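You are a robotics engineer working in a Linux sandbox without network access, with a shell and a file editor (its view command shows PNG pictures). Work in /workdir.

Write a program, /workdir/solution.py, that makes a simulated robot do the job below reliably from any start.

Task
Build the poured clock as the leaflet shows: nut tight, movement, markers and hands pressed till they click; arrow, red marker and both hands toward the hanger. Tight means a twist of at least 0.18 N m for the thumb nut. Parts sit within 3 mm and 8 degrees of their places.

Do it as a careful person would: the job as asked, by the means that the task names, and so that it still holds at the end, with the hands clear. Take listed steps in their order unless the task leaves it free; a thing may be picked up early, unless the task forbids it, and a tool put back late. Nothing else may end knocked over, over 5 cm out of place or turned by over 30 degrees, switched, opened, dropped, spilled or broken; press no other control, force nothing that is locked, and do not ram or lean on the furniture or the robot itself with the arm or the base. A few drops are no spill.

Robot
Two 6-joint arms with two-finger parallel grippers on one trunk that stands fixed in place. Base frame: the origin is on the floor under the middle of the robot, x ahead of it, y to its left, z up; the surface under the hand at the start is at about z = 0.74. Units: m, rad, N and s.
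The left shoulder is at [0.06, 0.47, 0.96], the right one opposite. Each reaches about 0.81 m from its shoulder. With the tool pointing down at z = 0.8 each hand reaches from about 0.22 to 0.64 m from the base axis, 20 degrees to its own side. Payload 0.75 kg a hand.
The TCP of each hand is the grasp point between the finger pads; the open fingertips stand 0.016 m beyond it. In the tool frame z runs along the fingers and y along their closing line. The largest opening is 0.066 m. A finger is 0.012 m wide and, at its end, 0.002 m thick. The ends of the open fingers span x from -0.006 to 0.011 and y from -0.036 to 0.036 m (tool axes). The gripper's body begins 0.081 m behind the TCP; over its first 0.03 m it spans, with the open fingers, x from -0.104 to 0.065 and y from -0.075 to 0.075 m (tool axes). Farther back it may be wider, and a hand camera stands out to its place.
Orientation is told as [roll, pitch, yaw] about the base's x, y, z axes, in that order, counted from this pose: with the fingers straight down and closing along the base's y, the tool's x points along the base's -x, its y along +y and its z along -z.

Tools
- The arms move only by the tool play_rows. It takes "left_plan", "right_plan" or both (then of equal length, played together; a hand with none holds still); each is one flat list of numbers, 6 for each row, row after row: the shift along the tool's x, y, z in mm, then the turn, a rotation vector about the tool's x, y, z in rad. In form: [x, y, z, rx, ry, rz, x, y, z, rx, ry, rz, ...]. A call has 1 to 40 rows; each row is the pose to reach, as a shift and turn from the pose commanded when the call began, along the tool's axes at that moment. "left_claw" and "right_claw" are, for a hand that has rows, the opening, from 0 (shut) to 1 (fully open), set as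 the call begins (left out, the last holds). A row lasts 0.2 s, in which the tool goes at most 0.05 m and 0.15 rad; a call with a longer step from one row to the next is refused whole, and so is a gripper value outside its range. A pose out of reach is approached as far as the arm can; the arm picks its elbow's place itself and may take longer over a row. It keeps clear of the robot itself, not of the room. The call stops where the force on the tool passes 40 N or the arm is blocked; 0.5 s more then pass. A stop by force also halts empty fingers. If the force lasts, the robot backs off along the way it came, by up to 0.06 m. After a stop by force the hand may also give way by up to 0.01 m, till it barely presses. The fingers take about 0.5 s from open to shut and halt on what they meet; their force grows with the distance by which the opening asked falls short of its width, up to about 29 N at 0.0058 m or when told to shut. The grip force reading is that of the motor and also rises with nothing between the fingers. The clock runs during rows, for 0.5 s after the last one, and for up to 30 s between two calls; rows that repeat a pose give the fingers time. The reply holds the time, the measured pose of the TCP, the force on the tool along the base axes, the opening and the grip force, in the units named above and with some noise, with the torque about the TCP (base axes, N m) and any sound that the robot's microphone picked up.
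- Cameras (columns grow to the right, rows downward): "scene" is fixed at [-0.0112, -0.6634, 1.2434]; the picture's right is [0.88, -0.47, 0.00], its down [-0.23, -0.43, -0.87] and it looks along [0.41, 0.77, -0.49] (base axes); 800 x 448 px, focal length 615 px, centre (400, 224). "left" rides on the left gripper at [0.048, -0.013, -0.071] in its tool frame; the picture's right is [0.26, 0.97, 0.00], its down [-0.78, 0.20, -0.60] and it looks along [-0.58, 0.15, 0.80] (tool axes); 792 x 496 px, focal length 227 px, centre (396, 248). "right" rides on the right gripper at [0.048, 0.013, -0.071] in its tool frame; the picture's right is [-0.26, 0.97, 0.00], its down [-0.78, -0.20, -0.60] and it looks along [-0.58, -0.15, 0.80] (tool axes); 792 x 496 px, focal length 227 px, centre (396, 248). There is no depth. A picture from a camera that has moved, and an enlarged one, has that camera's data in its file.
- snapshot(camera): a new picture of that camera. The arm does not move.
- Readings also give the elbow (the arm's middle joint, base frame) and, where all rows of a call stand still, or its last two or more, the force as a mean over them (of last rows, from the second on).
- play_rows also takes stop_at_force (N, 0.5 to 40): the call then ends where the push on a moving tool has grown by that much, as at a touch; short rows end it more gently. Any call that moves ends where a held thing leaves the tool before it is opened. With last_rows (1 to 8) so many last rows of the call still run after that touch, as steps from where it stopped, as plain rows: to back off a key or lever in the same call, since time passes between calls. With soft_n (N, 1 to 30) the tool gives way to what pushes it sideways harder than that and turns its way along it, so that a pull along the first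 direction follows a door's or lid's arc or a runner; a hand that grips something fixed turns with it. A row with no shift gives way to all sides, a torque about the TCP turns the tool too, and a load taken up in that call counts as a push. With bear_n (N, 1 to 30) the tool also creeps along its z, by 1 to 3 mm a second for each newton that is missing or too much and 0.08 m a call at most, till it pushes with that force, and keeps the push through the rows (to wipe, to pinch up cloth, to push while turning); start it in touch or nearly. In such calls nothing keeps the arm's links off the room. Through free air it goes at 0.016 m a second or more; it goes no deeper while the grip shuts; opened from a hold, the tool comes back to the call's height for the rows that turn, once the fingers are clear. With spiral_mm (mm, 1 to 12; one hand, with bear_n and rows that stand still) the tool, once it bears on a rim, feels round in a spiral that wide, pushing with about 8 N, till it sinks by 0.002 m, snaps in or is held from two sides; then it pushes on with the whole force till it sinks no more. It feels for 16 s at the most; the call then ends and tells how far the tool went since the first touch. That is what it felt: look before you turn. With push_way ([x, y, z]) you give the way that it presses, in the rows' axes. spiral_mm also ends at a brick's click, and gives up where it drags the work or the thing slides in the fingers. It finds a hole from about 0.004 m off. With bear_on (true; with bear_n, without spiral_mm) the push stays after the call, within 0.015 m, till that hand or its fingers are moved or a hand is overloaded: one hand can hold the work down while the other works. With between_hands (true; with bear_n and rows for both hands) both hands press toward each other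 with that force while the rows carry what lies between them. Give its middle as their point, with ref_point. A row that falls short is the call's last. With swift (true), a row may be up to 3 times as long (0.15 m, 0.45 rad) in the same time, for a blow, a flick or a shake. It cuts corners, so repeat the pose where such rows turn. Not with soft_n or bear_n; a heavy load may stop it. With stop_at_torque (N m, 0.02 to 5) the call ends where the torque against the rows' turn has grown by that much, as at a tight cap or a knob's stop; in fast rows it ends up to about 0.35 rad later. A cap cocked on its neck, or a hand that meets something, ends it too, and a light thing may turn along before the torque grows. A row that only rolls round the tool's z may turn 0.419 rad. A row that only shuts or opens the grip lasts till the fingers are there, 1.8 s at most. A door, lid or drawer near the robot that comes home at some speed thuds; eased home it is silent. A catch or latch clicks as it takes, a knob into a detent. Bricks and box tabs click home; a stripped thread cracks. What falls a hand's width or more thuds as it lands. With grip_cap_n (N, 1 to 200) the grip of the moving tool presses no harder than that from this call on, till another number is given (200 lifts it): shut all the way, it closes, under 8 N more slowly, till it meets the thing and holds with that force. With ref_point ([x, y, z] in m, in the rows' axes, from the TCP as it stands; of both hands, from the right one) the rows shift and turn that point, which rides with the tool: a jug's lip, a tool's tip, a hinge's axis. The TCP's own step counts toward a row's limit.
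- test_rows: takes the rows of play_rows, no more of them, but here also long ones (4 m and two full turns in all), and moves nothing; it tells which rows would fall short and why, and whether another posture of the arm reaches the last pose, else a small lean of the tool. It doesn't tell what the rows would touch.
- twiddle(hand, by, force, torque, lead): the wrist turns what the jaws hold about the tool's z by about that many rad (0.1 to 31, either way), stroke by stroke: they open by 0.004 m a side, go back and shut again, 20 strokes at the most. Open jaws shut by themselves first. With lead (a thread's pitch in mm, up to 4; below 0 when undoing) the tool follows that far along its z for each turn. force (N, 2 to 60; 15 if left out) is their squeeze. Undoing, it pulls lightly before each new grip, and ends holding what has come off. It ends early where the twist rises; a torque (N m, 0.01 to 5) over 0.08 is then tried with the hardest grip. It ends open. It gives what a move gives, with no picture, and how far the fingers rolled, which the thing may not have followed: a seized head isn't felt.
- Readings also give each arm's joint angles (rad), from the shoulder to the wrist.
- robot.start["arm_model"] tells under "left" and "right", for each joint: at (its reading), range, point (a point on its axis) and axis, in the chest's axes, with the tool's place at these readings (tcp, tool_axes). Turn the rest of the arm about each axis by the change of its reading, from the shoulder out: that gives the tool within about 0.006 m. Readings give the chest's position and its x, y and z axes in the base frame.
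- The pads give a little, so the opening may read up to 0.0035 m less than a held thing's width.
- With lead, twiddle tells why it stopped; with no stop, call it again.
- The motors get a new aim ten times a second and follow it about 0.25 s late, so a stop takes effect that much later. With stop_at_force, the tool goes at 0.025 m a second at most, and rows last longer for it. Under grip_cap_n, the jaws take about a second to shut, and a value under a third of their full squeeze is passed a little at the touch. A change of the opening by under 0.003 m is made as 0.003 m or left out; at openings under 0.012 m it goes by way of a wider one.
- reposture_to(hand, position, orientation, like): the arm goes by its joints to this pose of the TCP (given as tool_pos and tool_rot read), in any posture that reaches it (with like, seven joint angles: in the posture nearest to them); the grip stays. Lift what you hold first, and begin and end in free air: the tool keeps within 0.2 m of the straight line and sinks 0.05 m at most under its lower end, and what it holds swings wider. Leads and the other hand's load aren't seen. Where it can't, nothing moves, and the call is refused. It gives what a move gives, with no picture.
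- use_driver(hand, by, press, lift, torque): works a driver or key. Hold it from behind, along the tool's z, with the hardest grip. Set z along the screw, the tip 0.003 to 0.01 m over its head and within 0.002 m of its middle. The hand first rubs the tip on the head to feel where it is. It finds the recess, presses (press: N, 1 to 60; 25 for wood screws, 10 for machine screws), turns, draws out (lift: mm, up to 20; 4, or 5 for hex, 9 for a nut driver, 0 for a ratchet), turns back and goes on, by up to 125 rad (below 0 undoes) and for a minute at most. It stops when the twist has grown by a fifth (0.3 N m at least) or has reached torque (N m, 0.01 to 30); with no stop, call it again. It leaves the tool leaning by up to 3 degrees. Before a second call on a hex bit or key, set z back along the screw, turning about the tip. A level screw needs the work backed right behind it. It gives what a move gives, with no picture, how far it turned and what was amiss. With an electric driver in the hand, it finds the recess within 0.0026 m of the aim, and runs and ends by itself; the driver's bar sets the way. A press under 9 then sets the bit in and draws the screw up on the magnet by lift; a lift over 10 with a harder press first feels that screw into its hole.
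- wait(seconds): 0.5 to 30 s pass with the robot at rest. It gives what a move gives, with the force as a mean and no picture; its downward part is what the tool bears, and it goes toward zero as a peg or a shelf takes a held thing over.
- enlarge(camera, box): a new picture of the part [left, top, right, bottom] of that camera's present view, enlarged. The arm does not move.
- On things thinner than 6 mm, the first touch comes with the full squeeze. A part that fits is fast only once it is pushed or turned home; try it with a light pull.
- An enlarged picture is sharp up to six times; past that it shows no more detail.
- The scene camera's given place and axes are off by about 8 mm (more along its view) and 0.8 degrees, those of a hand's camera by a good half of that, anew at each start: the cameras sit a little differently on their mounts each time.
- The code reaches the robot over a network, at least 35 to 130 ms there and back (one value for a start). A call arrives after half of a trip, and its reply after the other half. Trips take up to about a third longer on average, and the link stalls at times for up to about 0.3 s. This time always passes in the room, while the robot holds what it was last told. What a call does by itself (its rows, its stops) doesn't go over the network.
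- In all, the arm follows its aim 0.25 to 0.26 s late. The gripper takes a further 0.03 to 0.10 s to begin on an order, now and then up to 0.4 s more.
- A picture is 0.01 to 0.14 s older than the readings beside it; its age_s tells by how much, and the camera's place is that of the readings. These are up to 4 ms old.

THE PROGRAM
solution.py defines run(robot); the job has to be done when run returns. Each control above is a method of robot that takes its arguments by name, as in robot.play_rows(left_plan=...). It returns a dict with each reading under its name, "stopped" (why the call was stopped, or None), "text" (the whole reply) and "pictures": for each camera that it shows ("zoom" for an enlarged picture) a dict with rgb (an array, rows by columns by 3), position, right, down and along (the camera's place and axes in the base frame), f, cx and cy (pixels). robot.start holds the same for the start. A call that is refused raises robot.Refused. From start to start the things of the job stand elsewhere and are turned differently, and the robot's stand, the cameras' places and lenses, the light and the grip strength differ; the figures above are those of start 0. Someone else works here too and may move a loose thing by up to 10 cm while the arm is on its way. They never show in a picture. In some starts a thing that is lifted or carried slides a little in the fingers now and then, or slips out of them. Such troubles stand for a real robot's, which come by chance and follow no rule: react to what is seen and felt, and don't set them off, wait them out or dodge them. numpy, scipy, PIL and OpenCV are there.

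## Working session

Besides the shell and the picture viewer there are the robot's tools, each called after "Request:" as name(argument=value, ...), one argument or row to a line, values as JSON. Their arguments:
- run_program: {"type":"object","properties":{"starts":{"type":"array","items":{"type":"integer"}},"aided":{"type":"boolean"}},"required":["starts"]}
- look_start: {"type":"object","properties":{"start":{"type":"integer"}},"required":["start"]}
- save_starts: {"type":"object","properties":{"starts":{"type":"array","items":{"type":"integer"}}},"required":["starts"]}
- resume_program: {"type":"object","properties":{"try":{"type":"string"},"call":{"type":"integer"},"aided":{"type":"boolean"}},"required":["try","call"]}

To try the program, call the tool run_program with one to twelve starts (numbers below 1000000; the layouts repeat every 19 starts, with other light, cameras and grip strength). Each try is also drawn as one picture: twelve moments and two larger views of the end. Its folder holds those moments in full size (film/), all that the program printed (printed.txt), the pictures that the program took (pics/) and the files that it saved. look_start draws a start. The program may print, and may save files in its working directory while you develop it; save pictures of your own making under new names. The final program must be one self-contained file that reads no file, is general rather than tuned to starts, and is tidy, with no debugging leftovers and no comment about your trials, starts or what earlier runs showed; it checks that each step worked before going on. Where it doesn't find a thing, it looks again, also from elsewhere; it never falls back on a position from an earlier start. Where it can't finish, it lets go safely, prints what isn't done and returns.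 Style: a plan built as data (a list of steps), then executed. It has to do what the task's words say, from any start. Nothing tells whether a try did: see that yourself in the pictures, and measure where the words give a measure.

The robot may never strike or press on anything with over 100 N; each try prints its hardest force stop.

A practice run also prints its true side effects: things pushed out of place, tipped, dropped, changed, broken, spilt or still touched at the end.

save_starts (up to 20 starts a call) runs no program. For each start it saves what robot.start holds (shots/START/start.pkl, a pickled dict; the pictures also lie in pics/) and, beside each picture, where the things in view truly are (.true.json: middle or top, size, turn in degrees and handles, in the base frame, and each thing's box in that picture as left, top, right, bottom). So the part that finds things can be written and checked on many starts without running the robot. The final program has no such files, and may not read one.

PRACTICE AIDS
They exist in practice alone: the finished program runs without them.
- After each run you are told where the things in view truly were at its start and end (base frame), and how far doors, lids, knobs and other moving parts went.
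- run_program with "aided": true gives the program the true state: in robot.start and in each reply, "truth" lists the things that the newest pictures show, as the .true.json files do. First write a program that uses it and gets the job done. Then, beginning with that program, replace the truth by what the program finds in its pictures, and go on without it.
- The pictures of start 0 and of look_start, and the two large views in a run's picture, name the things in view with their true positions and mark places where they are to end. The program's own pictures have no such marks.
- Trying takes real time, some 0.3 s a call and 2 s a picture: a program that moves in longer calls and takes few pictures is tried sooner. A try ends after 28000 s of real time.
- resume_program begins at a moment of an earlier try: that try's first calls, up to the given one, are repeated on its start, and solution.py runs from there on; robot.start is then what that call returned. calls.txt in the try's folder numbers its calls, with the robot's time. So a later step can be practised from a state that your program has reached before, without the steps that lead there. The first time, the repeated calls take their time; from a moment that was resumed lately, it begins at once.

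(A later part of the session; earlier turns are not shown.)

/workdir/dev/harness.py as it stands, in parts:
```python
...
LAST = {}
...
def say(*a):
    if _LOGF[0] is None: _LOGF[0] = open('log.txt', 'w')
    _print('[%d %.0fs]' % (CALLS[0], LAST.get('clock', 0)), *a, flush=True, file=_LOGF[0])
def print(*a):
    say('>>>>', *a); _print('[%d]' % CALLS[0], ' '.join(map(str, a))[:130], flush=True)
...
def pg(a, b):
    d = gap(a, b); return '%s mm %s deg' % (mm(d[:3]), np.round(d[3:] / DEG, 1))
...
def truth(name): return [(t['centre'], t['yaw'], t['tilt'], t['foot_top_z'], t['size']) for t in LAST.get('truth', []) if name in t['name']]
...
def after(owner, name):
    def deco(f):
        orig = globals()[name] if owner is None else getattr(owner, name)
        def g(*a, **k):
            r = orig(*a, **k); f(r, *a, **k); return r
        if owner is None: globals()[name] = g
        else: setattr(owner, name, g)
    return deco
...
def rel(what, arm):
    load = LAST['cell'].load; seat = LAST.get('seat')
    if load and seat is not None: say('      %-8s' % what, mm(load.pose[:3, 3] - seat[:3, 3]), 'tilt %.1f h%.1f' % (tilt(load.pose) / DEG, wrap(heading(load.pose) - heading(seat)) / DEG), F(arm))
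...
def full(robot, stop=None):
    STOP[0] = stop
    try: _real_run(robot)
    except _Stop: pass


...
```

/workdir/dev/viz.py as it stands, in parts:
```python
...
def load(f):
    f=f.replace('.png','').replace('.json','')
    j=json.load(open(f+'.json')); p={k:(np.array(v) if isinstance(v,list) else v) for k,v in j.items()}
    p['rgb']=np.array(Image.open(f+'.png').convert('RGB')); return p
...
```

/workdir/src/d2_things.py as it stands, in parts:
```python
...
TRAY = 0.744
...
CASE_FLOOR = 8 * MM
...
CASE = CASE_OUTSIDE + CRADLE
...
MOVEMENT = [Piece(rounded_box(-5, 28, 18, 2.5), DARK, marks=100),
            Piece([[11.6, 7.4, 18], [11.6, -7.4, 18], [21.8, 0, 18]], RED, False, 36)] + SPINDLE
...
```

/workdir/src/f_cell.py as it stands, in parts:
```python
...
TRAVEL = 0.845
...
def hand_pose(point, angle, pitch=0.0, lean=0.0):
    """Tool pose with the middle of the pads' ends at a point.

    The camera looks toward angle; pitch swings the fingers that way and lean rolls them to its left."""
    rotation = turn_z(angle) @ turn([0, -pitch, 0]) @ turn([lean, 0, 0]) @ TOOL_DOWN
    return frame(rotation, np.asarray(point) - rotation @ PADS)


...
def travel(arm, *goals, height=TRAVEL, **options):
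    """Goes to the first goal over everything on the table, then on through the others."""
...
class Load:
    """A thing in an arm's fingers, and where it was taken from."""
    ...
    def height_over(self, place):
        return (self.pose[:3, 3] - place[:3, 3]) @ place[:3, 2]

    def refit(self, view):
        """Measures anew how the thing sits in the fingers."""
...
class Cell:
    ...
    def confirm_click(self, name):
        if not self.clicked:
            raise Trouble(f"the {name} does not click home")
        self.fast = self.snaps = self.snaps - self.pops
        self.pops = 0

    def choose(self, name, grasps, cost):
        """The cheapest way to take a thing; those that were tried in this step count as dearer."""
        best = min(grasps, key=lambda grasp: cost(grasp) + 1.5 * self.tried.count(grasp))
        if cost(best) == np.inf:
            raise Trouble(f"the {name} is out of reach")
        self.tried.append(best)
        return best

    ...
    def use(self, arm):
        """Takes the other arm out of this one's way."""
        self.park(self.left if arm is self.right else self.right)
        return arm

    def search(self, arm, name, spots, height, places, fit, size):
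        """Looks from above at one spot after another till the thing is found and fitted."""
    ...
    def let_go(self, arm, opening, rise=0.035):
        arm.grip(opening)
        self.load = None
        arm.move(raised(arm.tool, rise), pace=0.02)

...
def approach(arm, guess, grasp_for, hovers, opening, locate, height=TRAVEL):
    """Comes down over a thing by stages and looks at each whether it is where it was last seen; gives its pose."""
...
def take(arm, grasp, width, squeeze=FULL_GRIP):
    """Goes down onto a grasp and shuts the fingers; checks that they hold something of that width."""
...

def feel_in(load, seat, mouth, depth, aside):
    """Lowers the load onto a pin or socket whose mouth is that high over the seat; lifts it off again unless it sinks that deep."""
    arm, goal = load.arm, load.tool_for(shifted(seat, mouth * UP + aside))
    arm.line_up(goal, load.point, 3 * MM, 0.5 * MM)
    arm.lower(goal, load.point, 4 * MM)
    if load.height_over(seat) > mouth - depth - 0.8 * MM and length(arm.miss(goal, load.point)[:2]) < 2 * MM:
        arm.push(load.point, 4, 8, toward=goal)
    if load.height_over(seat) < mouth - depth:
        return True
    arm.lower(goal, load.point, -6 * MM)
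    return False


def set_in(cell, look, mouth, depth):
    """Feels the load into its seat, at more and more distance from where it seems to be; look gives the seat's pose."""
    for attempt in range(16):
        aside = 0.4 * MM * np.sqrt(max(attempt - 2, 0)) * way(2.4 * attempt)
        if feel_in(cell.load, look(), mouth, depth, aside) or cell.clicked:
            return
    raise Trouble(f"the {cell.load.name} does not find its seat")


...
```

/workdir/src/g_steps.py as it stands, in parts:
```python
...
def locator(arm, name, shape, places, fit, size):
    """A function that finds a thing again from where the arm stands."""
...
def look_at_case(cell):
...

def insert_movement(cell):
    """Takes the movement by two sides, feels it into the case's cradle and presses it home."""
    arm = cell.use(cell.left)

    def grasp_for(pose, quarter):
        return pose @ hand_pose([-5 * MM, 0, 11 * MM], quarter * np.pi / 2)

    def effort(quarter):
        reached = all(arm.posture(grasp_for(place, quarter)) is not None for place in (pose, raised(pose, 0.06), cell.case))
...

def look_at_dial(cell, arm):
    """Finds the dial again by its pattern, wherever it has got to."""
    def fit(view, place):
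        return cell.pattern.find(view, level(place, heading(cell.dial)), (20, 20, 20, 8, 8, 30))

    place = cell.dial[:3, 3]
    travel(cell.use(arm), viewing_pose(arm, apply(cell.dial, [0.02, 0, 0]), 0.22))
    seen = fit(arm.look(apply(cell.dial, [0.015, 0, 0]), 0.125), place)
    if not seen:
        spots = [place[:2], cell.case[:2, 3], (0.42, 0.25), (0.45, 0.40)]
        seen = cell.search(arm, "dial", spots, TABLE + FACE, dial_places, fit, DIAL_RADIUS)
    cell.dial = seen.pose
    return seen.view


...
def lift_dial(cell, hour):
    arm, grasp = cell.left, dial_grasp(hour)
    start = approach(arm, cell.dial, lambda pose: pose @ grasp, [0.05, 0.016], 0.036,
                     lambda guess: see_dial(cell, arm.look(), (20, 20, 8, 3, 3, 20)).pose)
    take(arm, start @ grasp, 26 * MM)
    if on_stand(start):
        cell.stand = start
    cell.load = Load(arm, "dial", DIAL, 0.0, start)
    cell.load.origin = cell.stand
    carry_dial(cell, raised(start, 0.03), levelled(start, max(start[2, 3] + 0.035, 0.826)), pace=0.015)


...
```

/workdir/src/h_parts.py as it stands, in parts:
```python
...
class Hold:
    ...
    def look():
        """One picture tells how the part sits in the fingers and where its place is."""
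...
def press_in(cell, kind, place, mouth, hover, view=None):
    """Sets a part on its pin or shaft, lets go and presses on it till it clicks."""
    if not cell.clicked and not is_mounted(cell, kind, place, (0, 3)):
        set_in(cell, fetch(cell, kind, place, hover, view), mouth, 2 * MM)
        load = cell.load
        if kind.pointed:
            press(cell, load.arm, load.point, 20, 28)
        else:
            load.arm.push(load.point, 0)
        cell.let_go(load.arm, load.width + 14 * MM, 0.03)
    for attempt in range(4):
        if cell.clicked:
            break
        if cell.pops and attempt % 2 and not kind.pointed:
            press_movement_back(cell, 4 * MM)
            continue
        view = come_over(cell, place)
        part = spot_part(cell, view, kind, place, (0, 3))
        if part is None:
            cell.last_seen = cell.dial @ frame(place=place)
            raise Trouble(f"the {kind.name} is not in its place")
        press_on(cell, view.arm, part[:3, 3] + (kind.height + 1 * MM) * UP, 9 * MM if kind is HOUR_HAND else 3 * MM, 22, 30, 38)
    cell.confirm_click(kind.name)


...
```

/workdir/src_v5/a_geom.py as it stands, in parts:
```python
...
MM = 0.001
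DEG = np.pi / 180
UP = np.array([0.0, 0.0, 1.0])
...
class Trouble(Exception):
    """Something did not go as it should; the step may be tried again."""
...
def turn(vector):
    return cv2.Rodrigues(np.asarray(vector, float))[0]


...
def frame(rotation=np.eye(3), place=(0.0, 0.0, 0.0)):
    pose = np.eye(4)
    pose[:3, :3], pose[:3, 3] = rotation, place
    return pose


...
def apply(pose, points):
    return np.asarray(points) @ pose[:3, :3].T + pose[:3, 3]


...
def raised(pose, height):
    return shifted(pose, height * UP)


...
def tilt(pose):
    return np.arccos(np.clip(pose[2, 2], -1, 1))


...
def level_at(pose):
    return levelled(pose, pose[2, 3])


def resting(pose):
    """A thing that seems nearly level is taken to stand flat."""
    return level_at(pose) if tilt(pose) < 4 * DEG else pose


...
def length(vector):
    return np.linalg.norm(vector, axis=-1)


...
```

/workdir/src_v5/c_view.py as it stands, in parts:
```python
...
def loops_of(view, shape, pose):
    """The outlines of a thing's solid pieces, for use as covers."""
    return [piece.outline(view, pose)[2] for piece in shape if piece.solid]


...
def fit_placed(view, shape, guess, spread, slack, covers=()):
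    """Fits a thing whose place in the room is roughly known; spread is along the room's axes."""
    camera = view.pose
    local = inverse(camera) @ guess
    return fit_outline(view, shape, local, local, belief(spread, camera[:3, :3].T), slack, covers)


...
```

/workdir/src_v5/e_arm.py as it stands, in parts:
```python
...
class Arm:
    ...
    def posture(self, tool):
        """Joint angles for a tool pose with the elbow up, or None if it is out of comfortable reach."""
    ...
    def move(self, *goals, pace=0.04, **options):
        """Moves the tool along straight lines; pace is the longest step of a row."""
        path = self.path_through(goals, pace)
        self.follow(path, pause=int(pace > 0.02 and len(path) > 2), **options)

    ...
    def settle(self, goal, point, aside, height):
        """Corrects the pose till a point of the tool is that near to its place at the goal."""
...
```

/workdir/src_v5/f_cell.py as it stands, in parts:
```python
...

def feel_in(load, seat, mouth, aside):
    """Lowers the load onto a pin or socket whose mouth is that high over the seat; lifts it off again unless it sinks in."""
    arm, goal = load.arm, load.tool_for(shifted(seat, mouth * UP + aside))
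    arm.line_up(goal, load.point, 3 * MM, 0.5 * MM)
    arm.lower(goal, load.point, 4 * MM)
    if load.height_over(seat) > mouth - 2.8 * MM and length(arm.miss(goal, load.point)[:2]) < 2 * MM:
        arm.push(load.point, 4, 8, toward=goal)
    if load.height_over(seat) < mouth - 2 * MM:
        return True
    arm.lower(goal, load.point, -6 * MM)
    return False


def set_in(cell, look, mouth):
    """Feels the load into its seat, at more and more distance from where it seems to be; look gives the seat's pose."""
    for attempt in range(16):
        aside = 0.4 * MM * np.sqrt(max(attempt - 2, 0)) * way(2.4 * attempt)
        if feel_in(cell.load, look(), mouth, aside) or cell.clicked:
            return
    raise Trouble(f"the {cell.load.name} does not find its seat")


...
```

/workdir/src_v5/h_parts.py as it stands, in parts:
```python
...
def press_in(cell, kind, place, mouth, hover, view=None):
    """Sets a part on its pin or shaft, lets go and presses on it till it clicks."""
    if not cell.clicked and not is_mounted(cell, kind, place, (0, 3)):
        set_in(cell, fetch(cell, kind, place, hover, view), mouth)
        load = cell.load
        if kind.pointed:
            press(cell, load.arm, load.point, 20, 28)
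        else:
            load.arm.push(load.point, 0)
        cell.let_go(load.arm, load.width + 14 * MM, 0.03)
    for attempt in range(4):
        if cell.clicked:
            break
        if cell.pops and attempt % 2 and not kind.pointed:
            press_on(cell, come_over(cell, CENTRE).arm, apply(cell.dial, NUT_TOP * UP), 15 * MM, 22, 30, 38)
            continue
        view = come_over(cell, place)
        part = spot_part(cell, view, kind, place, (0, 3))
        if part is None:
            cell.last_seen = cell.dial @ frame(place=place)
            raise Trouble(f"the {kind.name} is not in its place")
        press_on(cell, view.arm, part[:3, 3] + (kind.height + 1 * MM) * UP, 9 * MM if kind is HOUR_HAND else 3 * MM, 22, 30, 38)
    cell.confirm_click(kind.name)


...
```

View /workdir/pics/m.png

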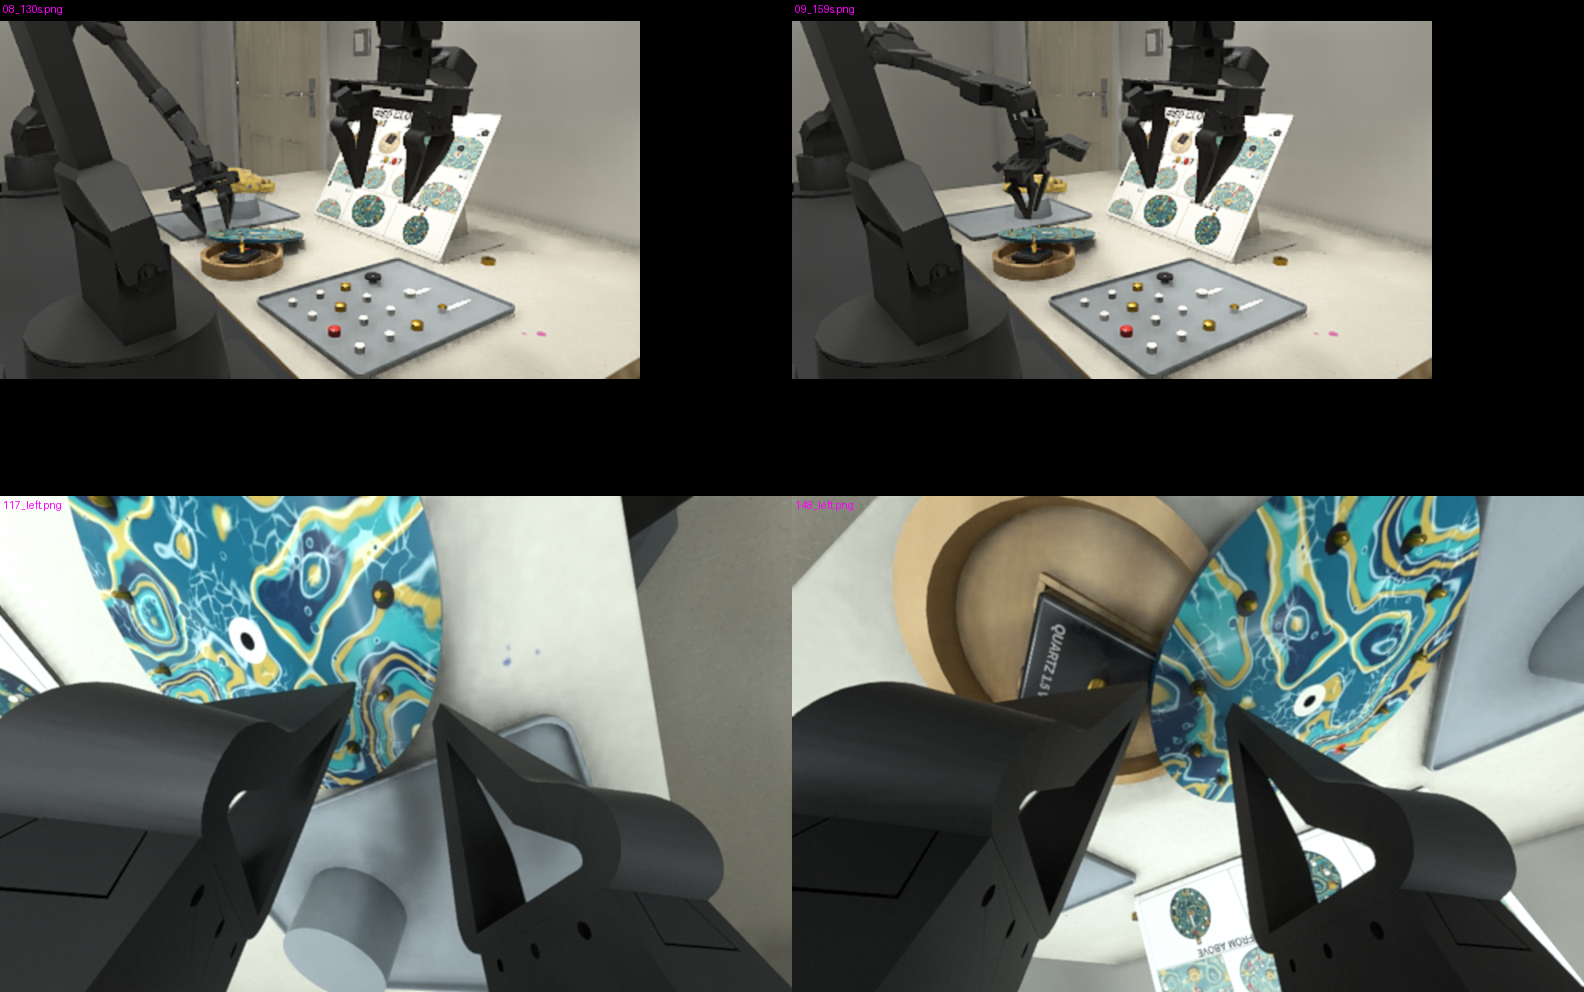

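```bash
cd /workdir && python3 - <<'E'
import pickle,glob
for f in ['runs/037_start44','runs/037_start40','runs/034_start3','runs/034_start9','runs/034_start1','runs/034_start6','runs/034_start10','runs/034_start11','runs/034_start14','runs/034_start15']:
    L=pickle.load(open(f+'/log.pkl','rb'))
    print(f,[(n,r.get('left_width'),r.get('left_gripper_force')) for n,name,a,r in L if a.get('grip_cap_n') and a.get('left_claw')==0 and n<260][:9])
E
grep -h "chose dial" runs/03[47]*/log.txt | head -30; grep -n -A16 "chose dial" runs/037_start40/log.txt | cut -c1-200 | head -40; grep -n "PINS\s*=" -A3 src/*.py
```

```text
runs/037_start44 [(32, 0.0087, 32.8), (52, 0.0548, 33.2), (82, 0.0252, 32.9), (101, 0.0223, 33.2), (116, 0.0223, 33.1), (128, 0.0223, 32.5), (141, 0.0223, 33.0), (154, 0.0223, 32.8)]
runs/037_start40 [(31, 0.0088, 32.7), (50, 0.0549, 32.9), (162, 0.0549, 33.2), (225, 0.0549, 32.7)]
runs/034_start3 [(29, 0.0072, 32.4), (46, 0.0547, 33.2), (71, 0.0547, 33.0), (97, 0.0248, 33.2), (118, 0.022, 32.9), (131, 0.0234, 33.0), (149, 0.0241, 33.3)]
runs/034_start9 [(28, 0.0072, 30.4), (44, 0.0084, 30.1), (61, 0.0548, 30.3), (86, 0.0548, 30.0), (104, 0.0548, 30.3), (124, 0.0249, 30.1), (145, 0.0252, 30.3), (164, 0.0252, 29.9), (219, 0.0255, 7.8)]
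runs/034_start1 [(28, 0.0087, 32.9), (51, 0.0547, 33.1), (69, 0.0547, 33.2), (90, 0.0243, 33.1), (110, 0.0247, 33.2), (127, 0.0243, 32.3)]
runs/034_start6 [(30, 0.0086, 33.0), (50, 0.0549, 33.1), (70, 0.0549, 33.0), (128, 0.0549, 32.9), (145, 0.025, 32.9), (166, 0.0247, 32.8)]
runs/034_start10 [(30, 0.0087, 32.9), (52, 0.0549, 33.0), (74, 0.0549, 33.4), (95, 0.0249, 33.1), (113, 0.0246, 33.2), (130, 0.0249, 33.6)]
runs/034_start11 [(32, 0.0086, 32.6), (50, 0.0547, 33.3), (76, 0.0547, 32.9), (119, 0.0547, 33.5), (139, 0.0241, 32.7), (159, 0.0245, 33.1), (177, 0.0245, 33.1)]
runs/034_start14 [(28, 0.0088, 32.5), (45, 0.0549, 32.5), (111, 0.0549, 32.7), (131, 0.0245, 33.1), (151, 0.0245, 32.8), (168, 0.0245, 33.5)]
runs/034_start15 [(30, 0.0088, 33.1), (96, 0.055, 33.0)]
[103 130s]    chose dial 9
[104 140s]    chose dial 9
[152 187s]    chose dial 9
[144 184s]    chose dial 9
[110 141s]    chose dial 5
[123 154s]    chose dial 8
[137 163s]    chose dial 9
[94 119s]    chose dial 8
[106 136s]    chose dial 7
[121 157s]    chose dial 5
[133 169s]    chose dial 8
[146 186s]    chose dial 7
src/d1_dial.py:80:PINS = [PIN_CIRCLE * way(-hour * 30 * DEG) for hour in range(12)]
src/d1_dial.py-81-DIAL_ROUND = [Piece(drum(100, -6, 0, 120), COOL, False, 160), Piece(ring(11, 0), LIGHT, False, 30)]
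src/d1_dial.py-82-DIAL = [Piece(drum(100, -6, 0, 120), ANY, False, 160), DIAL_ROUND[1]] + [piece for pin in np.array(PINS) / MM for piece in (
src/d1_dial.py-83-    Piece(ring(5, 0, 24, pin), ANY, False, 20),
```

```bash
cd /workdir && sed -n '/STEP 3/,/STEP 4/p' runs/037_start41/log.txt | cut -c1-170 | grep -v refit | head -120
```

```text
[36 60s] ==== STEP 3 press the movement into the case
[40 65s]    fit_movement [311.9 430.8 741.7] h-2.6 t0.2 q0.88 n175 | true clock movement [0.314, 0.423] h-4 t0 z[0.744, 0.797]
[40 65s]    chose movement 0
[44 68s]    located [311.8 430.3 743.4] h-2.7 t0.0 moved [-0.1 -0.4  1.6] | true clock movement [0.314, 0.423] h-4 t0 z[0.744, 0.797]
[49 74s]    take [-0.1  0.3 -0.3] mm [-0.  -0.2  0.4] deg F[-1.7, -0.9, -0.6] w54.9
[60 85s]       lined    [ 1.7 -1.   9.4] tilt 1.7 h0.1 F[2.4, -3.2, -1.5] w54.9
[61 86s]       lower 4  [ 0.3 -1.7  8.7] tilt 1.7 h0.2 F[-2.1, 4.0, 10.6] w54.9
[62 87s]       push 8   [-1.3 -0.3  5.7] tilt 1.2 h0.2 F[-1.7, 0.6, 5.6] w55.1
[63 88s]       lower -6 [-1.7 -1.3 10.5] tilt 1.7 h0.4 F[1.8, -2.1, -5.0] w54.9
[63 88s]     PECK movement False
[68 92s]       lined    [ 1.5 -2.4 12.5] tilt 0.7 h-0.1 F[1.3, -1.3, -1.6] w54.9
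[69 93s]       lower 4  [0.3 0.5 7.4] tilt 0.3 h-0.1 F[0.6, -1.2, 5.9] w54.9
[70 94s]       push 8   [0.5 1.4 6.5] tilt 0.4 h-0.1 F[1.1, -2.8, 6.3] w54.9
[71 95s]       lower -6 [ 2.3  0.1 13.7] tilt 0.8 h-0.2 F[2.3, -4.6, -4.3] w54.9
[71 95s]     PECK movement False
[77 99s]       lined    [ 0.9 -0.4 10. ] tilt 1.1 h0.1 F[-1.9, 2.1, -0.4] w54.9
[78 100s]       lower 4  [-0.3  0.4  6.1] tilt 0.9 h0.2 F[-4.1, 4.9, 7.2] w54.9
[79 101s]       push 8   [-0.3  0.5  5.5] tilt 0.9 h0.2 F[1.5, -2.6, 12.3] w55.1
[80 102s]       lower -6 [ 1.5 -3.  12.5] tilt 1.8 h0.3 F[3.4, -6.8, -4.8] w54.9
[80 102s]     PECK movement False
[82 104s]       lined    [ 1.9 -1.8 12.7] tilt 1.0 h0.2 F[2.5, -4.3, -1.7] w54.9
[83 105s]       lower 4  [0.1 1.1 6. ] tilt 0.5 h0.1 F[-2.0, 3.1, 6.3] w54.9
[84 106s]       push 8   [0.2 1.  5.8] tilt 0.5 h0.2 F[-0.3, -0.8, 11.8] w54.9
[85 107s]       lower -6 [ 2.1 -2.1 13. ] tilt 1.1 h0.3 F[4.1, -6.4, -3.7] w54.9
[85 107s]     PECK movement False
[95 115s]       lined    [-0.3 -1.6 10.7] tilt 1.1 h-0.2 F[-3.5, 2.8, 1.4] w54.9
[96 116s]       lower 4  [-0.4 -1.8  5.7] tilt 1.2 h-0.3 F[-5.3, 7.4, 11.2] w54.9
[97 117s]       push 8   [-0.5 -1.8  5.6] tilt 1.2 h-0.3 F[-2.4, 1.4, 14.9] w54.9
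[98 118s]       lower -6 [ 1.4 -5.  10.9] tilt 1.5 h-0.3 F[3.9, -7.2, -4.7] w54.9
[98 118s]     PECK movement False
[101 120s]       lined    [ 2.  -2.2 11.1] tilt 0.6 h-0.2 F[-0.3, 0.9, -0.4] w54.9
[102 121s]       lower 4  [0.4 0.4 6. ] tilt 0.6 h-0.2 F[-6.0, 7.3, 10.2] w54.9
[103 122s]       push 8   [0.4 0.3 5.6] tilt 0.6 h-0.2 F[-1.2, 1.4, 13.0] w54.9
[104 123s]       lower -6 [ 1.5 -1.1 10.3] tilt 0.5 h-0.0 F[1.0, -1.5, -4.3] w54.9
[104 123s]     PECK movement False
[106 124s]       lined    [ 0.3 -0.7 11.3] tilt 0.8 h-0.2 F[-2.3, 3.1, -0.6] w54.9
[107 125s]       lower 4  [-0.7  1.7  5.3] tilt 1.7 h-0.3 F[-4.7, 5.1, 7.9] w54.9
[108 126s]       push 8   [-0.7  1.7  4.8] tilt 1.8 h-0.3 F[-3.7, 4.1, 13.7] w54.9
[109 127s]       lower -6 [ 0.7  1.1 10.8] tilt 1.4 h-0.3 F[1.3, -3.5, -4.8] w54.9
[109 127s]     PECK movement False
[113 130s]       lined    [ 0.7 -2.6 12.1] tilt 1.2 h-0.0 F[-1.2, 1.8, 0.8] w54.9
[114 131s]       lower 4  [ 0.2 -2.5  6.7] tilt 1.6 h-0.1 F[-1.7, 2.6, 9.8] w54.9
[115 132s]       push 8   [ 0.3 -2.5  6.5] tilt 1.7 h-0.2 F[-0.5, -1.6, 10.6] w54.9
[116 133s]       lower -6 [ 1.8 -3.8 12. ] tilt 1.0 h-0.2 F[4.1, -5.3, -4.1] w54.9
[116 133s]     PECK movement False
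[124 139s]       lined    [ 2.3 -1.  12.1] tilt 1.0 h0.2 F[-2.5, 1.4, 0.4] w54.9
[125 140s]       lower 4  [ 2.  -0.8  6.6] tilt 1.3 h0.4 F[-0.8, 2.3, 6.3] w54.9
[126 141s]       push 8   [ 2.  -0.8  6.5] tilt 1.3 h0.4 F[-1.4, 1.2, 11.0] w54.9
[127 142s]       lower -6 [ 3.6 -3.7 13.5] tilt 0.4 h0.4 F[3.6, -6.7, -4.1] w54.9
[127 142s]     PECK movement False
[131 145s]       lined    [-0.2 -1.   9.7] tilt 0.8 h0.0 F[-0.2, -0.9, -0.8] w54.9
[132 146s]       lower 4  [-1.1  0.6  6.1] tilt 0.5 h-0.0 F[-5.5, 8.7, 10.5] w54.9
[133 147s]       push 8   [-1.   0.4  6. ] tilt 0.5 h-0.0 F[1.2, -2.6, 14.2] w54.9
[134 148s]       lower -6 [-0.6 -0.1 11.2] tilt 0.4 h-0.1 F[2.1, -3.4, -4.4] w54.9
[134 148s]     PECK movement False
[136 149s]       lined    [ 1.8 -3.2 12.8] tilt 1.1 h-0.3 F[-0.5, -1.1, -0.3] w54.9
[137 150s]       lower 4  [ 0.8 -1.6  6.4] tilt 0.7 h-0.2 F[-4.9, 4.2, 8.5] w54.9
[138 151s]       push 8   [ 0.2 -1.1  5.7] tilt 0.7 h-0.3 F[-2.4, 2.9, 12.3] w54.9
[139 152s]       lower -6 [ 0.7 -1.9 11.3] tilt 0.7 h-0.3 F[3.9, -4.5, -4.3] w54.9
[139 152s]     PECK movement False
[144 156s]       lined    [ 0.9 -0.6 11.6] tilt 1.4 h-0.1 F[1.3, -1.1, 0.2] w54.9
[145 157s]       lower 4  [-0.3  1.3  6.2] tilt 0.9 h-0.2 F[-5.4, 6.4, 9.6] w54.9
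[146 158s]       push 8   [-0.3  1.2  5.8] tilt 0.8 h-0.2 F[-2.5, 0.6, 14.2] w54.9
[147 159s]       lower -6 [1.3 0.2 9.4] tilt 1.0 h-0.3 F[1.6, -2.8, -5.2] w54.9
[147 159s]     PECK movement False
[152 163s]       lined    [-0.  -1.7 10.1] tilt 1.3 h0.1 F[-0.9, 0.9, 0.2] w54.9
[153 164s]       lower 4  [-0.8 -1.4  6.2] tilt 1.3 h0.2 F[-4.4, 4.0, 8.0] w54.9
[154 165s]       push 8   [-0.8 -1.4  6. ] tilt 1.2 h0.0 F[-2.6, 2.9, 10.2] w54.9
[155 166s]       lower -6 [ 1.7 -4.8 13. ] tilt 1.7 h0.0 F[3.5, -7.0, -3.8] w54.9
[155 166s]     PECK movement False
[158 168s]       lined    [ 2.8 -2.5 12.9] tilt 1.0 h-0.2 F[0.5, -1.0, -0.5] w54.9
[159 169s]       lower 4  [1.2 0.3 5.4] tilt 0.2 h-0.3 F[-1.5, 2.0, 7.3] w54.9
[160 170s]       push 8   [-0.4  0.   2. ] tilt 0.2 h-0.5 F[-1.2, 1.0, 9.5] w55.1
[160 170s]     PECK movement True
[161 172s]       push 20  [-0.4  0.1  2.2] tilt 0.2 h-0.5 F[-2.0, 2.3, -1.0] w54.9
[162 173s]       push 28  [-0.2  0.1  2.2] tilt 0.3 h-0.6 F[-0.1, -0.3, -0.1] w54.9
[164 175s]     PRESS ON left pitch 3 [329.9  64.9 768.5]
[167 178s]       lower    [ 1.  -2.1  2.5] F[-2.7, 4.2, 8.2] w29.9
[168 180s]       push 22  [ 0.9 -1.9  2.9] F[-2.6, 3.5, -0.3] w29.9
[169 182s]       push 30  [ 0.9 -2.1  2.7] F[-0.9, 0.9, 1.4] w30.1
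[170 184s]       push 38  [ 1.  -2.4  2.6] F[2.0, -2.6, 2.4] w30.4
[171 185s] >>>> press the movement into the case: the movement does not click home
[173 187s]    recovered
[181 198s]    fit_movement [331.7  65.2 752. ] h20.9 t7.0 q0.69 n138 | true clock movement [0.323, 0.055] h20 t7 z[0.748, 0.808]
[181 198s]    chose movement -1
[185 201s]    fit_movement None None
[186 201s]    fit_movement None None
[186 201s] >>>> press the movement into the case: the movement is no longer where it was
[188 206s]    recovered
[196 215s]    fit_movement None None
[198 220s]    fit_movement [331.2  65.  750.2] h20.6 t2.7 q0.60 n122 | true clock movement [0.323, 0.055] h20 t7 z[0.748, 0.808]
[198 220s]    chose movement 0
[202 223s]    fit_movement [331.4  65.1 751.6] h20.9 t3.5 q0.62 n117 | true clock movement [0.323, 0.055] h20 t7 z[0.748, 0.808]
[206 225s]    fit_movement [331.7  65.4 752.4] h21.0 t7.0 q0.87 n165 | true clock movement [0.323, 0.055] h20 t7 z[0.748, 0.808]
[208 229s]    located [331.7  65.4 752.4] h21.0 t7.0 moved [0.5 0.4 2.2] | true clock movement [0.323, 0.055] h20 t7 z[0.748, 0.808]
[211 233s]    take [ 0.1  1.  -0.5] mm [ 0.1 -0.4 -0.2] deg F[-0.8, 0.7, -0.4] w54.9
[214 234s]    !! play_rows None stopped in row 1 (left hand): the held thing left the tool; the commanded pose is now the measured one
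[214 234s] >>>> press the movement into the case: stopped in row 1 (left hand): the held thing left the tool; the commanded pose is now the measured one
[217 238s]    recovered
[223 244s]    fit_movement [333.3  61.8 752.6] h21.2 t0.4 q0.85 n169 | true clock movement [0.327, 0.054] h20 t0 z[0.755, 0.808]
[223 244s]    chose movement 2
[227 249s]    fit_movement None None
[228 249s]    fit_movement [332.3  62.3 754.2] h20.9 t0.4 q0.73 n147 | true clock movement [0.327, 0.054] h20 t0 z[0.755, 0.808]
[232 251s]    fit_movement None None
[233 251s]    fit_movement [332.4  62.6 754.6] h20.8 t0.2 q0.69 n139 | true clock movement [0.327, 0.054] h20 t0 z[0.755, 0.808]
[233 251s]    located [332.4  62.6 754.6] h20.8 t0.0 moved [-0.9  0.7  2.1] | true clock movement [0.327, 0.054] h20 t0 z[0.755, 0.808]
[236 256s]    take [-0.9  1.1 -2.1] mm [ 0.1  0.1 -0.3] deg F[-0.6, 0.8, -0.7] w54.9
[241 260s]       lined    [ 0.5 -0.9  8.9] tilt 1.2 h0.2 F[1.6, -2.2, -1.1] w54.9
[242 261s]       lower 4  [-0.7  0.5  2.2] tilt 1.1 h0.3 F[-2.1, 4.2, 1.0] w54.9
[243 262s]       push 8   [-0.5  0.3 -0.7] tilt 1.1 h0.3 F[-1.6, 3.8, 9.0] w54.9
[243 262s]     PECK movement True
[244 264s]    !! play_rows snap None
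[244 264s]       push 20  [-0.3  0.3 -1.1] tilt 0.9 h0.3 F[1.6, -2.1, -1.4] w54.9
[246 265s] ==== STEP 4 lay the dial on the case
```

```bash
cd /workdir && for d in runs/037_start*; do echo "$d: $(sed -n '/STEP 3/,/STEP 4/p' $d/log.txt | grep -E 'PECK|PRESS ON|snap|push (2|3)|>>>>' | sed -E 's/^\[[^]]*\] +//; s/PECK movement False/./; s/PECK movement True/T/; s/PRESS ON.*/PRESSON/; s/push ([0-9]+) +\[ *[-0-9.]+ +[-0-9.]+ +([-0-9.]+) *\].*/p\1:\2/; s/!! play_rows snap None/SNAP/; s/>>>>.*/TROUBLE/' | tr '\n' ' ')"; done
```

```text
runs/037_start40: . . . T p20:2.5 p28:2.5 PRESSON p22:3.1 p30:3.1 p38:3. TROUBLE TROUBLE T p20:2.5 p28:2.2 PRESSON p22:3.2 p30:3.1 p38:3.2 TROUBLE . . . . . . . . . . . . . . . . TROUBLE T SNAP p20:-0.7 
runs/037_start41: . . . . . . . . . . . . . T p20:2.2 p28:2.2 PRESSON p22:2.9 p30:2.7 p38:2.6 TROUBLE TROUBLE TROUBLE T SNAP p20:-1.1 
runs/037_start42: TROUBLE . . . T SNAP p20:-0.1 
runs/037_start43: T SNAP p20:-0.4 
runs/037_start44: . T SNAP p20:-0.6 
runs/037_start45: T p20:0.7 SNAP p28:-1.2 
runs/037_start46: . . T SNAP p20:-0.2 
runs/037_start47: . . T SNAP p20:-1.1 
runs/037_start48: T SNAP p20:-0.9 
runs/037_start49: T SNAP p20:-0.9 
runs/037_start50: . T SNAP p20:-0.4 
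runs/037_start51: T SNAP p20:-1.2 
```

```bash
cd /workdir && cp -r src src_v6 && python3 - <<'E'
import re
p='src/g_steps.py'; s=open(p).read()
a=s.index('def insert_movement(cell):'); b=s.index('def look_at_dial(')
s=s[:a]+'''def tuck_in(cell, corner):
    """Dips one corner of the held movement into the cradle, slides it against both walls there and lets the rest down."""
    load, arm = cell.load, cell.load.arm
    pivot = (28 * corner - [5, 0, 0]) * MM

    def tool_for(x, y, height, slant=7 * DEG):
        tipped = frame(turn(slant * np.cross(UP, corner)), pivot + (corner * [x, y, 0] + height * UP) * MM)
        return load.tool_for(raised(cell.case, CASE_FLOOR) @ tipped @ frame(place=-pivot))

    travel(arm, tool_for(-3, -3, 15), height=0.0, pace=0.02)
    view = arm.look()
    case = fit_placed(view, CASE, cell.case, [5, 5, 3, 0.3, 0.3, 3], 4 * MM, loops_of(view, MOVEMENT, load.refit(view).local))
    if case.quality < 0.5:
        raise Trouble("the case is no longer where it was")
    cell.case = level_at(case.pose)
    arm.settle(tool_for(-3, -3, 11), apply(load.held, pivot), 1.5 * MM, 2 * MM)
    arm.move(tool_for(-3, -3, 2.5), tool_for(1.5, -3, 2.5), tool_for(2, 2, 2.5), tool_for(3.5, 3.5, 1, 0), tool_for(3.5, 3.5, -2, 0),
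             pace=0.0025, free=False)
    if load.height_over(cell.case) < CASE_FLOOR + 3.5 * MM:
        press(cell, arm, load.point, 20, 28)
    if not cell.clicked:
        arm.move(raised(arm.tool, 15 * MM), pace=0.008)
    return cell.clicked


def insert_movement(cell):
    """Takes the movement by two sides, tucks it into the case's cradle and presses it home."""
    arm = cell.use(cell.left)

    def grasp_for(pose, quarter):
        return pose @ hand_pose([-5 * MM, 0, 11 * MM], quarter * np.pi / 2)

    def effort(quarter):
        reached = all(arm.posture(grasp_for(place, quarter)) is not None for place in (pose, raised(pose, 0.06), cell.case))
        return abs(quarter) if reached else np.inf

    if not cell.clicked:
        x, y = cell.dial[:2, 3]
        spots = [(x - 0.16, y), (x - 0.16, y - 0.15), (x - 0.16, y + 0.15), cell.case[:2, 3], (0.45, 0.2)]
        if cell.troubled:
            look_at_case(cell)
        pose = resting(cell.search(arm, "movement", spots, TRAY, movement_places, fit_movement, 0.04).pose)
        cell.last_seen = pose
        quarter = cell.choose("movement", [0, 1, -1, 2], effort)
        locate = locator(arm, "movement", MOVEMENT, movement_places, fit_movement, 0.05)
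        pose = approach(arm, pose, lambda pose: grasp_for(pose, quarter), [0.06, 0.02], arm.FULL_OPENING, locate)
        take(arm, grasp_for(pose, quarter), 56 * MM)
        cell.load = load = Load(arm, "movement", MOVEMENT, 18 * MM, pose)
        past_dial = length(np.linspace(pose[:2, 3], cell.case[:2, 3]) - cell.dial[:2, 3]).min() < 0.135
        travel(arm, load.tool_for(raised(cell.case, 0.04)), height=TRAVEL if past_dial or tilt(pose) else 0.79)
        if any(tuck_in(cell, np.array([x, y, 0])) for x, y in [(-1, 1), (1, 1), (-1, -1)] * 2):
            cell.let_go(arm, arm.FULL_OPENING)
    cell.confirm_click("movement")


'''+s[b:]
s=s.replace("take(arm, start @ grasp, 26 * MM)","take(arm, start @ grasp, 24.7 * MM)")
s=s.replace("    travel(arm, tool_for(-3, -3, 15), height=0.0, pace=0.02)\n","    arm.move(tool_for(-3, -3, 15), pace=0.02)\n")
open(p,'w').write(s)
p='src/f_cell.py'; s=open(p).read()
s=s.replace('''def feel_in(load, seat, mouth, depth, aside):
    """Lowers the load onto a pin or socket whose mouth is that high over the seat; lifts it off again unless it sinks that deep."""''','''def feel_in(load, seat, mouth, aside):
    """Lowers the load onto a pin whose tip is that high over the seat; lifts it off again unless it sinks in."""''')
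s=s.replace("mouth - depth - 0.8 * MM","mouth - 2.8 * MM").replace("< mouth - depth:","< mouth - 2 * MM:")
s=s.replace("def set_in(cell, look, mouth, depth):","def set_in(cell, look, mouth):").replace("look(), mouth, depth, aside)","look(), mouth, aside)")
open(p,'w').write(s)
p='src/h_parts.py'; s=open(p).read()
s=s.replace("hover, view), mouth, 2 * MM)","hover, view), mouth)")
open(p,'w').write(s)
E
grep -n "depth" src/*.py
cat >> dev/harness.py <<'E'
_tuck = tuck_in
def tuck_in(cell, corner):
    LAST['seat'] = raised(cell.case, CASE_FLOOR); r = _tuck(cell, corner); say('    TUCK', corner, r); return r
after(Arm, 'move')(lambda r, arm, *a, **k: k.get('pace') == 0.0025 and (LAST.update(seat=raised(LAST['cell'].case, CASE_FLOOR)), rel('tucked', arm)))
E
cat > dev/x.py <<'E'
_press = press
N = [0]
def press(cell, arm, point, *forces):
    if cell.load and cell.load.name == 'movement':
        view = arm.look(); load = cell.load; held = load.held
        case = fit_placed(view, CASE, cell.case, [5, 5, 3, 0.3, 0.3, 3], 4 * MM, loops_of(view, MOVEMENT, load.refit(view).local))
        say('   TEST', pg(raised(level_at(case.pose), CASE_FLOOR), load.pose), 'case moved', pg(cell.case, case.pose), 'q%.2f' % case.quality, truth('movement')[0][2:4])
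        cell.case = level_at(case.pose)
        N[0] += 1
        if N[0] < 5: return
    _press(cell, arm, point, *forces)
def experiment(robot):
    full(robot, stop=4)
E
./build.sh dev/x.py
```

```text
2373 solution.py
```

Request:
run_program(
  starts=[40,41,42,46],
  aided=true,
)

```text
start 40: the program ran to its end; ended at 159 s after 122 calls; force stops 0; side effects: none; picture: runs/038_start40/film.png
truly, at the start (base frame, m): clock case middle [0.499, 0.133, 0.753], turned -158.0 degrees; poured dial middle [0.478, 0.463, 0.792], turned -93.0 degrees; rubber washer middle [0.502, -0.084, 0.754], turned 90.0 degrees; clock movement middle [0.321, 0.473, 0.771], turned -93.0 degrees; thumb nut middle [0.59, -0.119, 0.748], turned 136.0 degrees; twelve marker middle [0.347, -0.186, 0.75], turned 90.0 degrees; hour marker middle [0.398, -0.237, 0.75], turned 90.0 degrees; hour marker middle [0.347, -0.082, 0.75], turned 90.0 degrees; quarter marker middle [0.397, -0.133, 0.75], turned 90.0 degrees; hour marker middle [0.447, -0.185, 0.75], turned 90.0 degrees; hour marker middle [0.348, -0.238, 0.75], turned 90.0 degrees; quarter marker middle [0.447, -0.081, 0.75], turned 90.0 degrees; hour marker middle [0.347, -0.134, 0.75], turned 90.0 degrees; hour marker middle [0.397, -0.185, 0.75], turned 90.0 degrees; quarter marker middle [0.448, -0.237, 0.75], turned 90.0 degrees; hour marker middle [0.397, -0.081, 0.75], turned 90.0 degrees
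truly, at the end (base frame, m): clock case middle [0.354, 0.082, 0.753], turned -64.0 degrees; poured dial middle [0.478, 0.463, 0.792], turned -93.0 degrees; rubber washer middle [0.502, -0.084, 0.754], turned 90.0 degrees; clock movement middle [0.328, 0.07, 0.775], turned -64.0 degrees; thumb nut middle [0.59, -0.119, 0.748], turned 136.0 degrees; twelve marker middle [0.347, -0.186, 0.75], turned 90.0 degrees; hour marker middle [0.398, -0.237, 0.75], turned 90.0 degrees; hour marker middle [0.347, -0.082, 0.75], turned 90.0 degrees; quarter marker middle [0.397, -0.133, 0.75], turned 90.0 degrees; hour marker middle [0.447, -0.185, 0.75], turned 90.0 degrees; hour marker middle [0.348, -0.238, 0.75], turned 90.0 degrees; quarter marker middle [0.447, -0.081, 0.75], turned 90.0 degrees; hour marker middle [0.347, -0.134, 0.75], turned 90.0 degrees; hour marker middle [0.397, -0.185, 0.75], turned 90.0 degrees; quarter marker middle [0.448, -0.237, 0.75], turned 90.0 degrees; hour marker middle [0.397, -0.081, 0.75], turned 90.0 degrees
[87] press the movement into the case: the movement does not click home
[88] the movement could not be put back: stopped in row 8 (left hand): the held thing left the tool; the commanded pose is now the meas
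[122] end; sim 159 real 263 s

start 41: the program ran to its end; ended at 154 s after 111 calls; force stops 0; side effects: none; picture: runs/038_start41/film.png
truly, at the start (base frame, m): clock case middle [0.371, 0.112, 0.753], turned 135.0 degrees; poured dial middle [0.472, 0.413, 0.792], turned -94.0 degrees; rubber washer middle [0.44, -0.096, 0.754], turned 92.0 degrees; clock movement middle [0.314, 0.423, 0.771], turned -94.0 degrees; thumb nut middle [0.615, -0.159, 0.744], turned -64.0 degrees; twelve marker middle [0.288, -0.202, 0.75], turned 92.0 degrees; hour marker middle [0.339, -0.252, 0.75], turned 92.0 degrees; hour marker middle [0.285, -0.098, 0.75], turned 92.0 degrees; quarter marker middle [0.336, -0.148, 0.75], turned 92.0 degrees; hour marker middle [0.388, -0.199, 0.75], turned 92.0 degrees; hour marker middle [0.289, -0.254, 0.75], turned 92.0 degrees; quarter marker middle [0.385, -0.095, 0.75], turned 92.0 degrees; hour marker middle [0.286, -0.15, 0.75], turned 92.0 degrees; hour marker middle [0.338, -0.2, 0.75], turned 92.0 degrees; quarter marker middle [0.389, -0.251, 0.75], turned 92.0 degrees; hour marker middle [0.335, -0.096, 0.75], turned 92.0 degrees
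truly, at the end (base frame, m): clock case middle [0.343, 0.07, 0.753], turned -69.0 degrees; poured dial middle [0.472, 0.413, 0.792], turned -94.0 degrees; rubber washer middle [0.44, -0.096, 0.754], turned 92.0 degrees; clock movement middle [0.317, 0.06, 0.775], turned -69.0 degrees; thumb nut middle [0.615, -0.159, 0.744], turned -64.0 degrees; twelve marker middle [0.288, -0.202, 0.75], turned 92.0 degrees; hour marker middle [0.339, -0.252, 0.75], turned 92.0 degrees; hour marker middle [0.285, -0.098, 0.75], turned 92.0 degrees; quarter marker middle [0.336, -0.148, 0.75], turned 92.0 degrees; hour marker middle [0.388, -0.199, 0.75], turned 92.0 degrees; hour marker middle [0.289, -0.254, 0.75], turned 92.0 degrees; quarter marker middle [0.385, -0.095, 0.75], turned 92.0 degrees; hour marker middle [0.286, -0.15, 0.75], turned 92.0 degrees; hour marker middle [0.338, -0.2, 0.75], turned 92.0 degrees; quarter marker middle [0.389, -0.251, 0.75], turned 92.0 degrees; hour marker middle [0.335, -0.096, 0.75], turned 92.0 degrees
[81] press the movement into the case: the movement does not click home
[111] end; sim 154 real 257 s

start 42: the program ran to its end; ended at 134 s after 107 calls; force stops 0; side effects: none; picture: runs/038_start42/film.png
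truly, at the start (base frame, m): clock case middle [0.438, 0.118, 0.753], turned -166.0 degrees; poured dial middle [0.454, 0.416, 0.792], turned -98.0 degrees; rubber washer middle [0.437, -0.068, 0.754], turned 93.0 degrees; clock movement middle [0.298, 0.437, 0.771], turned -98.0 degrees; thumb nut middle [0.577, -0.1, 0.744], turned 131.0 degrees; twelve marker middle [0.287, -0.177, 0.75], turned 93.0 degrees; hour marker middle [0.34, -0.226, 0.75], turned 93.0 degrees; hour marker middle [0.282, -0.073, 0.75], turned 93.0 degrees; quarter marker middle [0.335, -0.123, 0.75], turned 93.0 degrees; hour marker middle [0.387, -0.172, 0.75], turned 93.0 degrees; hour marker middle [0.29, -0.229, 0.75], turned 93.0 degrees; quarter marker middle [0.382, -0.068, 0.75], turned 93.0 degrees; hour marker middle [0.285, -0.125, 0.75], turned 93.0 degrees; hour marker middle [0.337, -0.174, 0.75], turned 93.0 degrees; quarter marker middle [0.39, -0.224, 0.75], turned 93.0 degrees; hour marker middle [0.332, -0.071, 0.75], turned 93.0 degrees
truly, at the end (base frame, m): clock case middle [0.361, 0.09, 0.753], turned -65.0 degrees; poured dial middle [0.454, 0.416, 0.792], turned -98.0 degrees; rubber washer middle [0.437, -0.068, 0.754], turned 93.0 degrees; clock movement middle [0.335, 0.078, 0.775], turned -65.0 degrees; thumb nut middle [0.577, -0.1, 0.744], turned 131.0 degrees; twelve marker middle [0.287, -0.177, 0.75], turned 93.0 degrees; hour marker middle [0.34, -0.226, 0.75], turned 93.0 degrees; hour marker middle [0.282, -0.073, 0.75], turned 93.0 degrees; quarter marker middle [0.335, -0.123, 0.75], turned 93.0 degrees; hour marker middle [0.387, -0.172, 0.75], turned 93.0 degrees; hour marker middle [0.29, -0.229, 0.75], turned 93.0 degrees; quarter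 marker middle [0.382, -0.068, 0.75], turned 93.0 degrees; hour marker middle [0.285, -0.125, 0.75], turned 93.0 degrees; hour marker middle [0.337, -0.174, 0.75], turned 93.0 degrees; quarter marker middle [0.39, -0.224, 0.75], turned 93.0 degrees; hour marker middle [0.332, -0.071, 0.75], turned 93.0 degrees
[48] press the movement into the case: the movement is no longer where it was
[107] end; sim 134 real 237 s

start 46: the program ran to its end; ended at 154 s after 126 calls; force stops 0; side effects: none; picture: runs/038_start46/film.png
truly, at the start (base frame, m): clock case middle [0.464, 0.209, 0.753], turned -33.0 degrees; poured dial middle [0.442, 0.489, 0.792], turned -99.0 degrees; rubber washer middle [0.444, 0.005, 0.754], turned 87.0 degrees; clock movement middle [0.285, 0.514, 0.771], turned -99.0 degrees; thumb nut middle [0.625, -0.067, 0.744], turned -152.0 degrees; twelve marker middle [0.284, -0.088, 0.75], turned 87.0 degrees; hour marker middle [0.331, -0.142, 0.75], turned 87.0 degrees; hour marker middle [0.289, 0.016, 0.75], turned 87.0 degrees; quarter marker middle [0.336, -0.039, 0.75], turned 87.0 degrees; hour marker middle [0.383, -0.093, 0.75], turned 87.0 degrees; hour marker middle [0.281, -0.14, 0.75], turned 87.0 degrees; quarter marker middle [0.389, 0.011, 0.75], turned 87.0 degrees; hour marker middle [0.286, -0.036, 0.75], turned 87.0 degrees; hour marker middle [0.334, -0.091, 0.75], turned 87.0 degrees; quarter marker middle [0.381, -0.145, 0.75], turned 87.0 degrees; hour marker middle [0.339, 0.013, 0.75], turned 87.0 degrees
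truly, at the end (base frame, m): clock case middle [0.349, 0.176, 0.753], turned -62.0 degrees; poured dial middle [0.442, 0.489, 0.792], turned -99.0 degrees; rubber washer middle [0.444, 0.005, 0.754], turned 87.0 degrees; clock movement middle [0.324, 0.162, 0.775], turned -62.0 degrees; thumb nut middle [0.625, -0.067, 0.744], turned -152.0 degrees; twelve marker middle [0.284, -0.088, 0.75], turned 87.0 degrees; hour marker middle [0.331, -0.142, 0.75], turned 87.0 degrees; hour marker middle [0.289, 0.016, 0.75], turned 87.0 degrees; quarter marker middle [0.336, -0.039, 0.75], turned 87.0 degrees; hour marker middle [0.383, -0.093, 0.75], turned 87.0 degrees; hour marker middle [0.281, -0.14, 0.75], turned 87.0 degrees; quarter marker middle [0.389, 0.011, 0.75], turned 87.0 degrees; hour marker middle [0.286, -0.036, 0.75], turned 87.0 degrees; hour marker middle [0.334, -0.091, 0.75], turned 87.0 degrees; quarter marker middle [0.381, -0.145, 0.75], turned 87.0 degrees; hour marker middle [0.339, 0.013, 0.75], turned 87.0 degrees
[85] press the movement into the case: the movement does not click home
[126] end; sim 154 real 267 s
```

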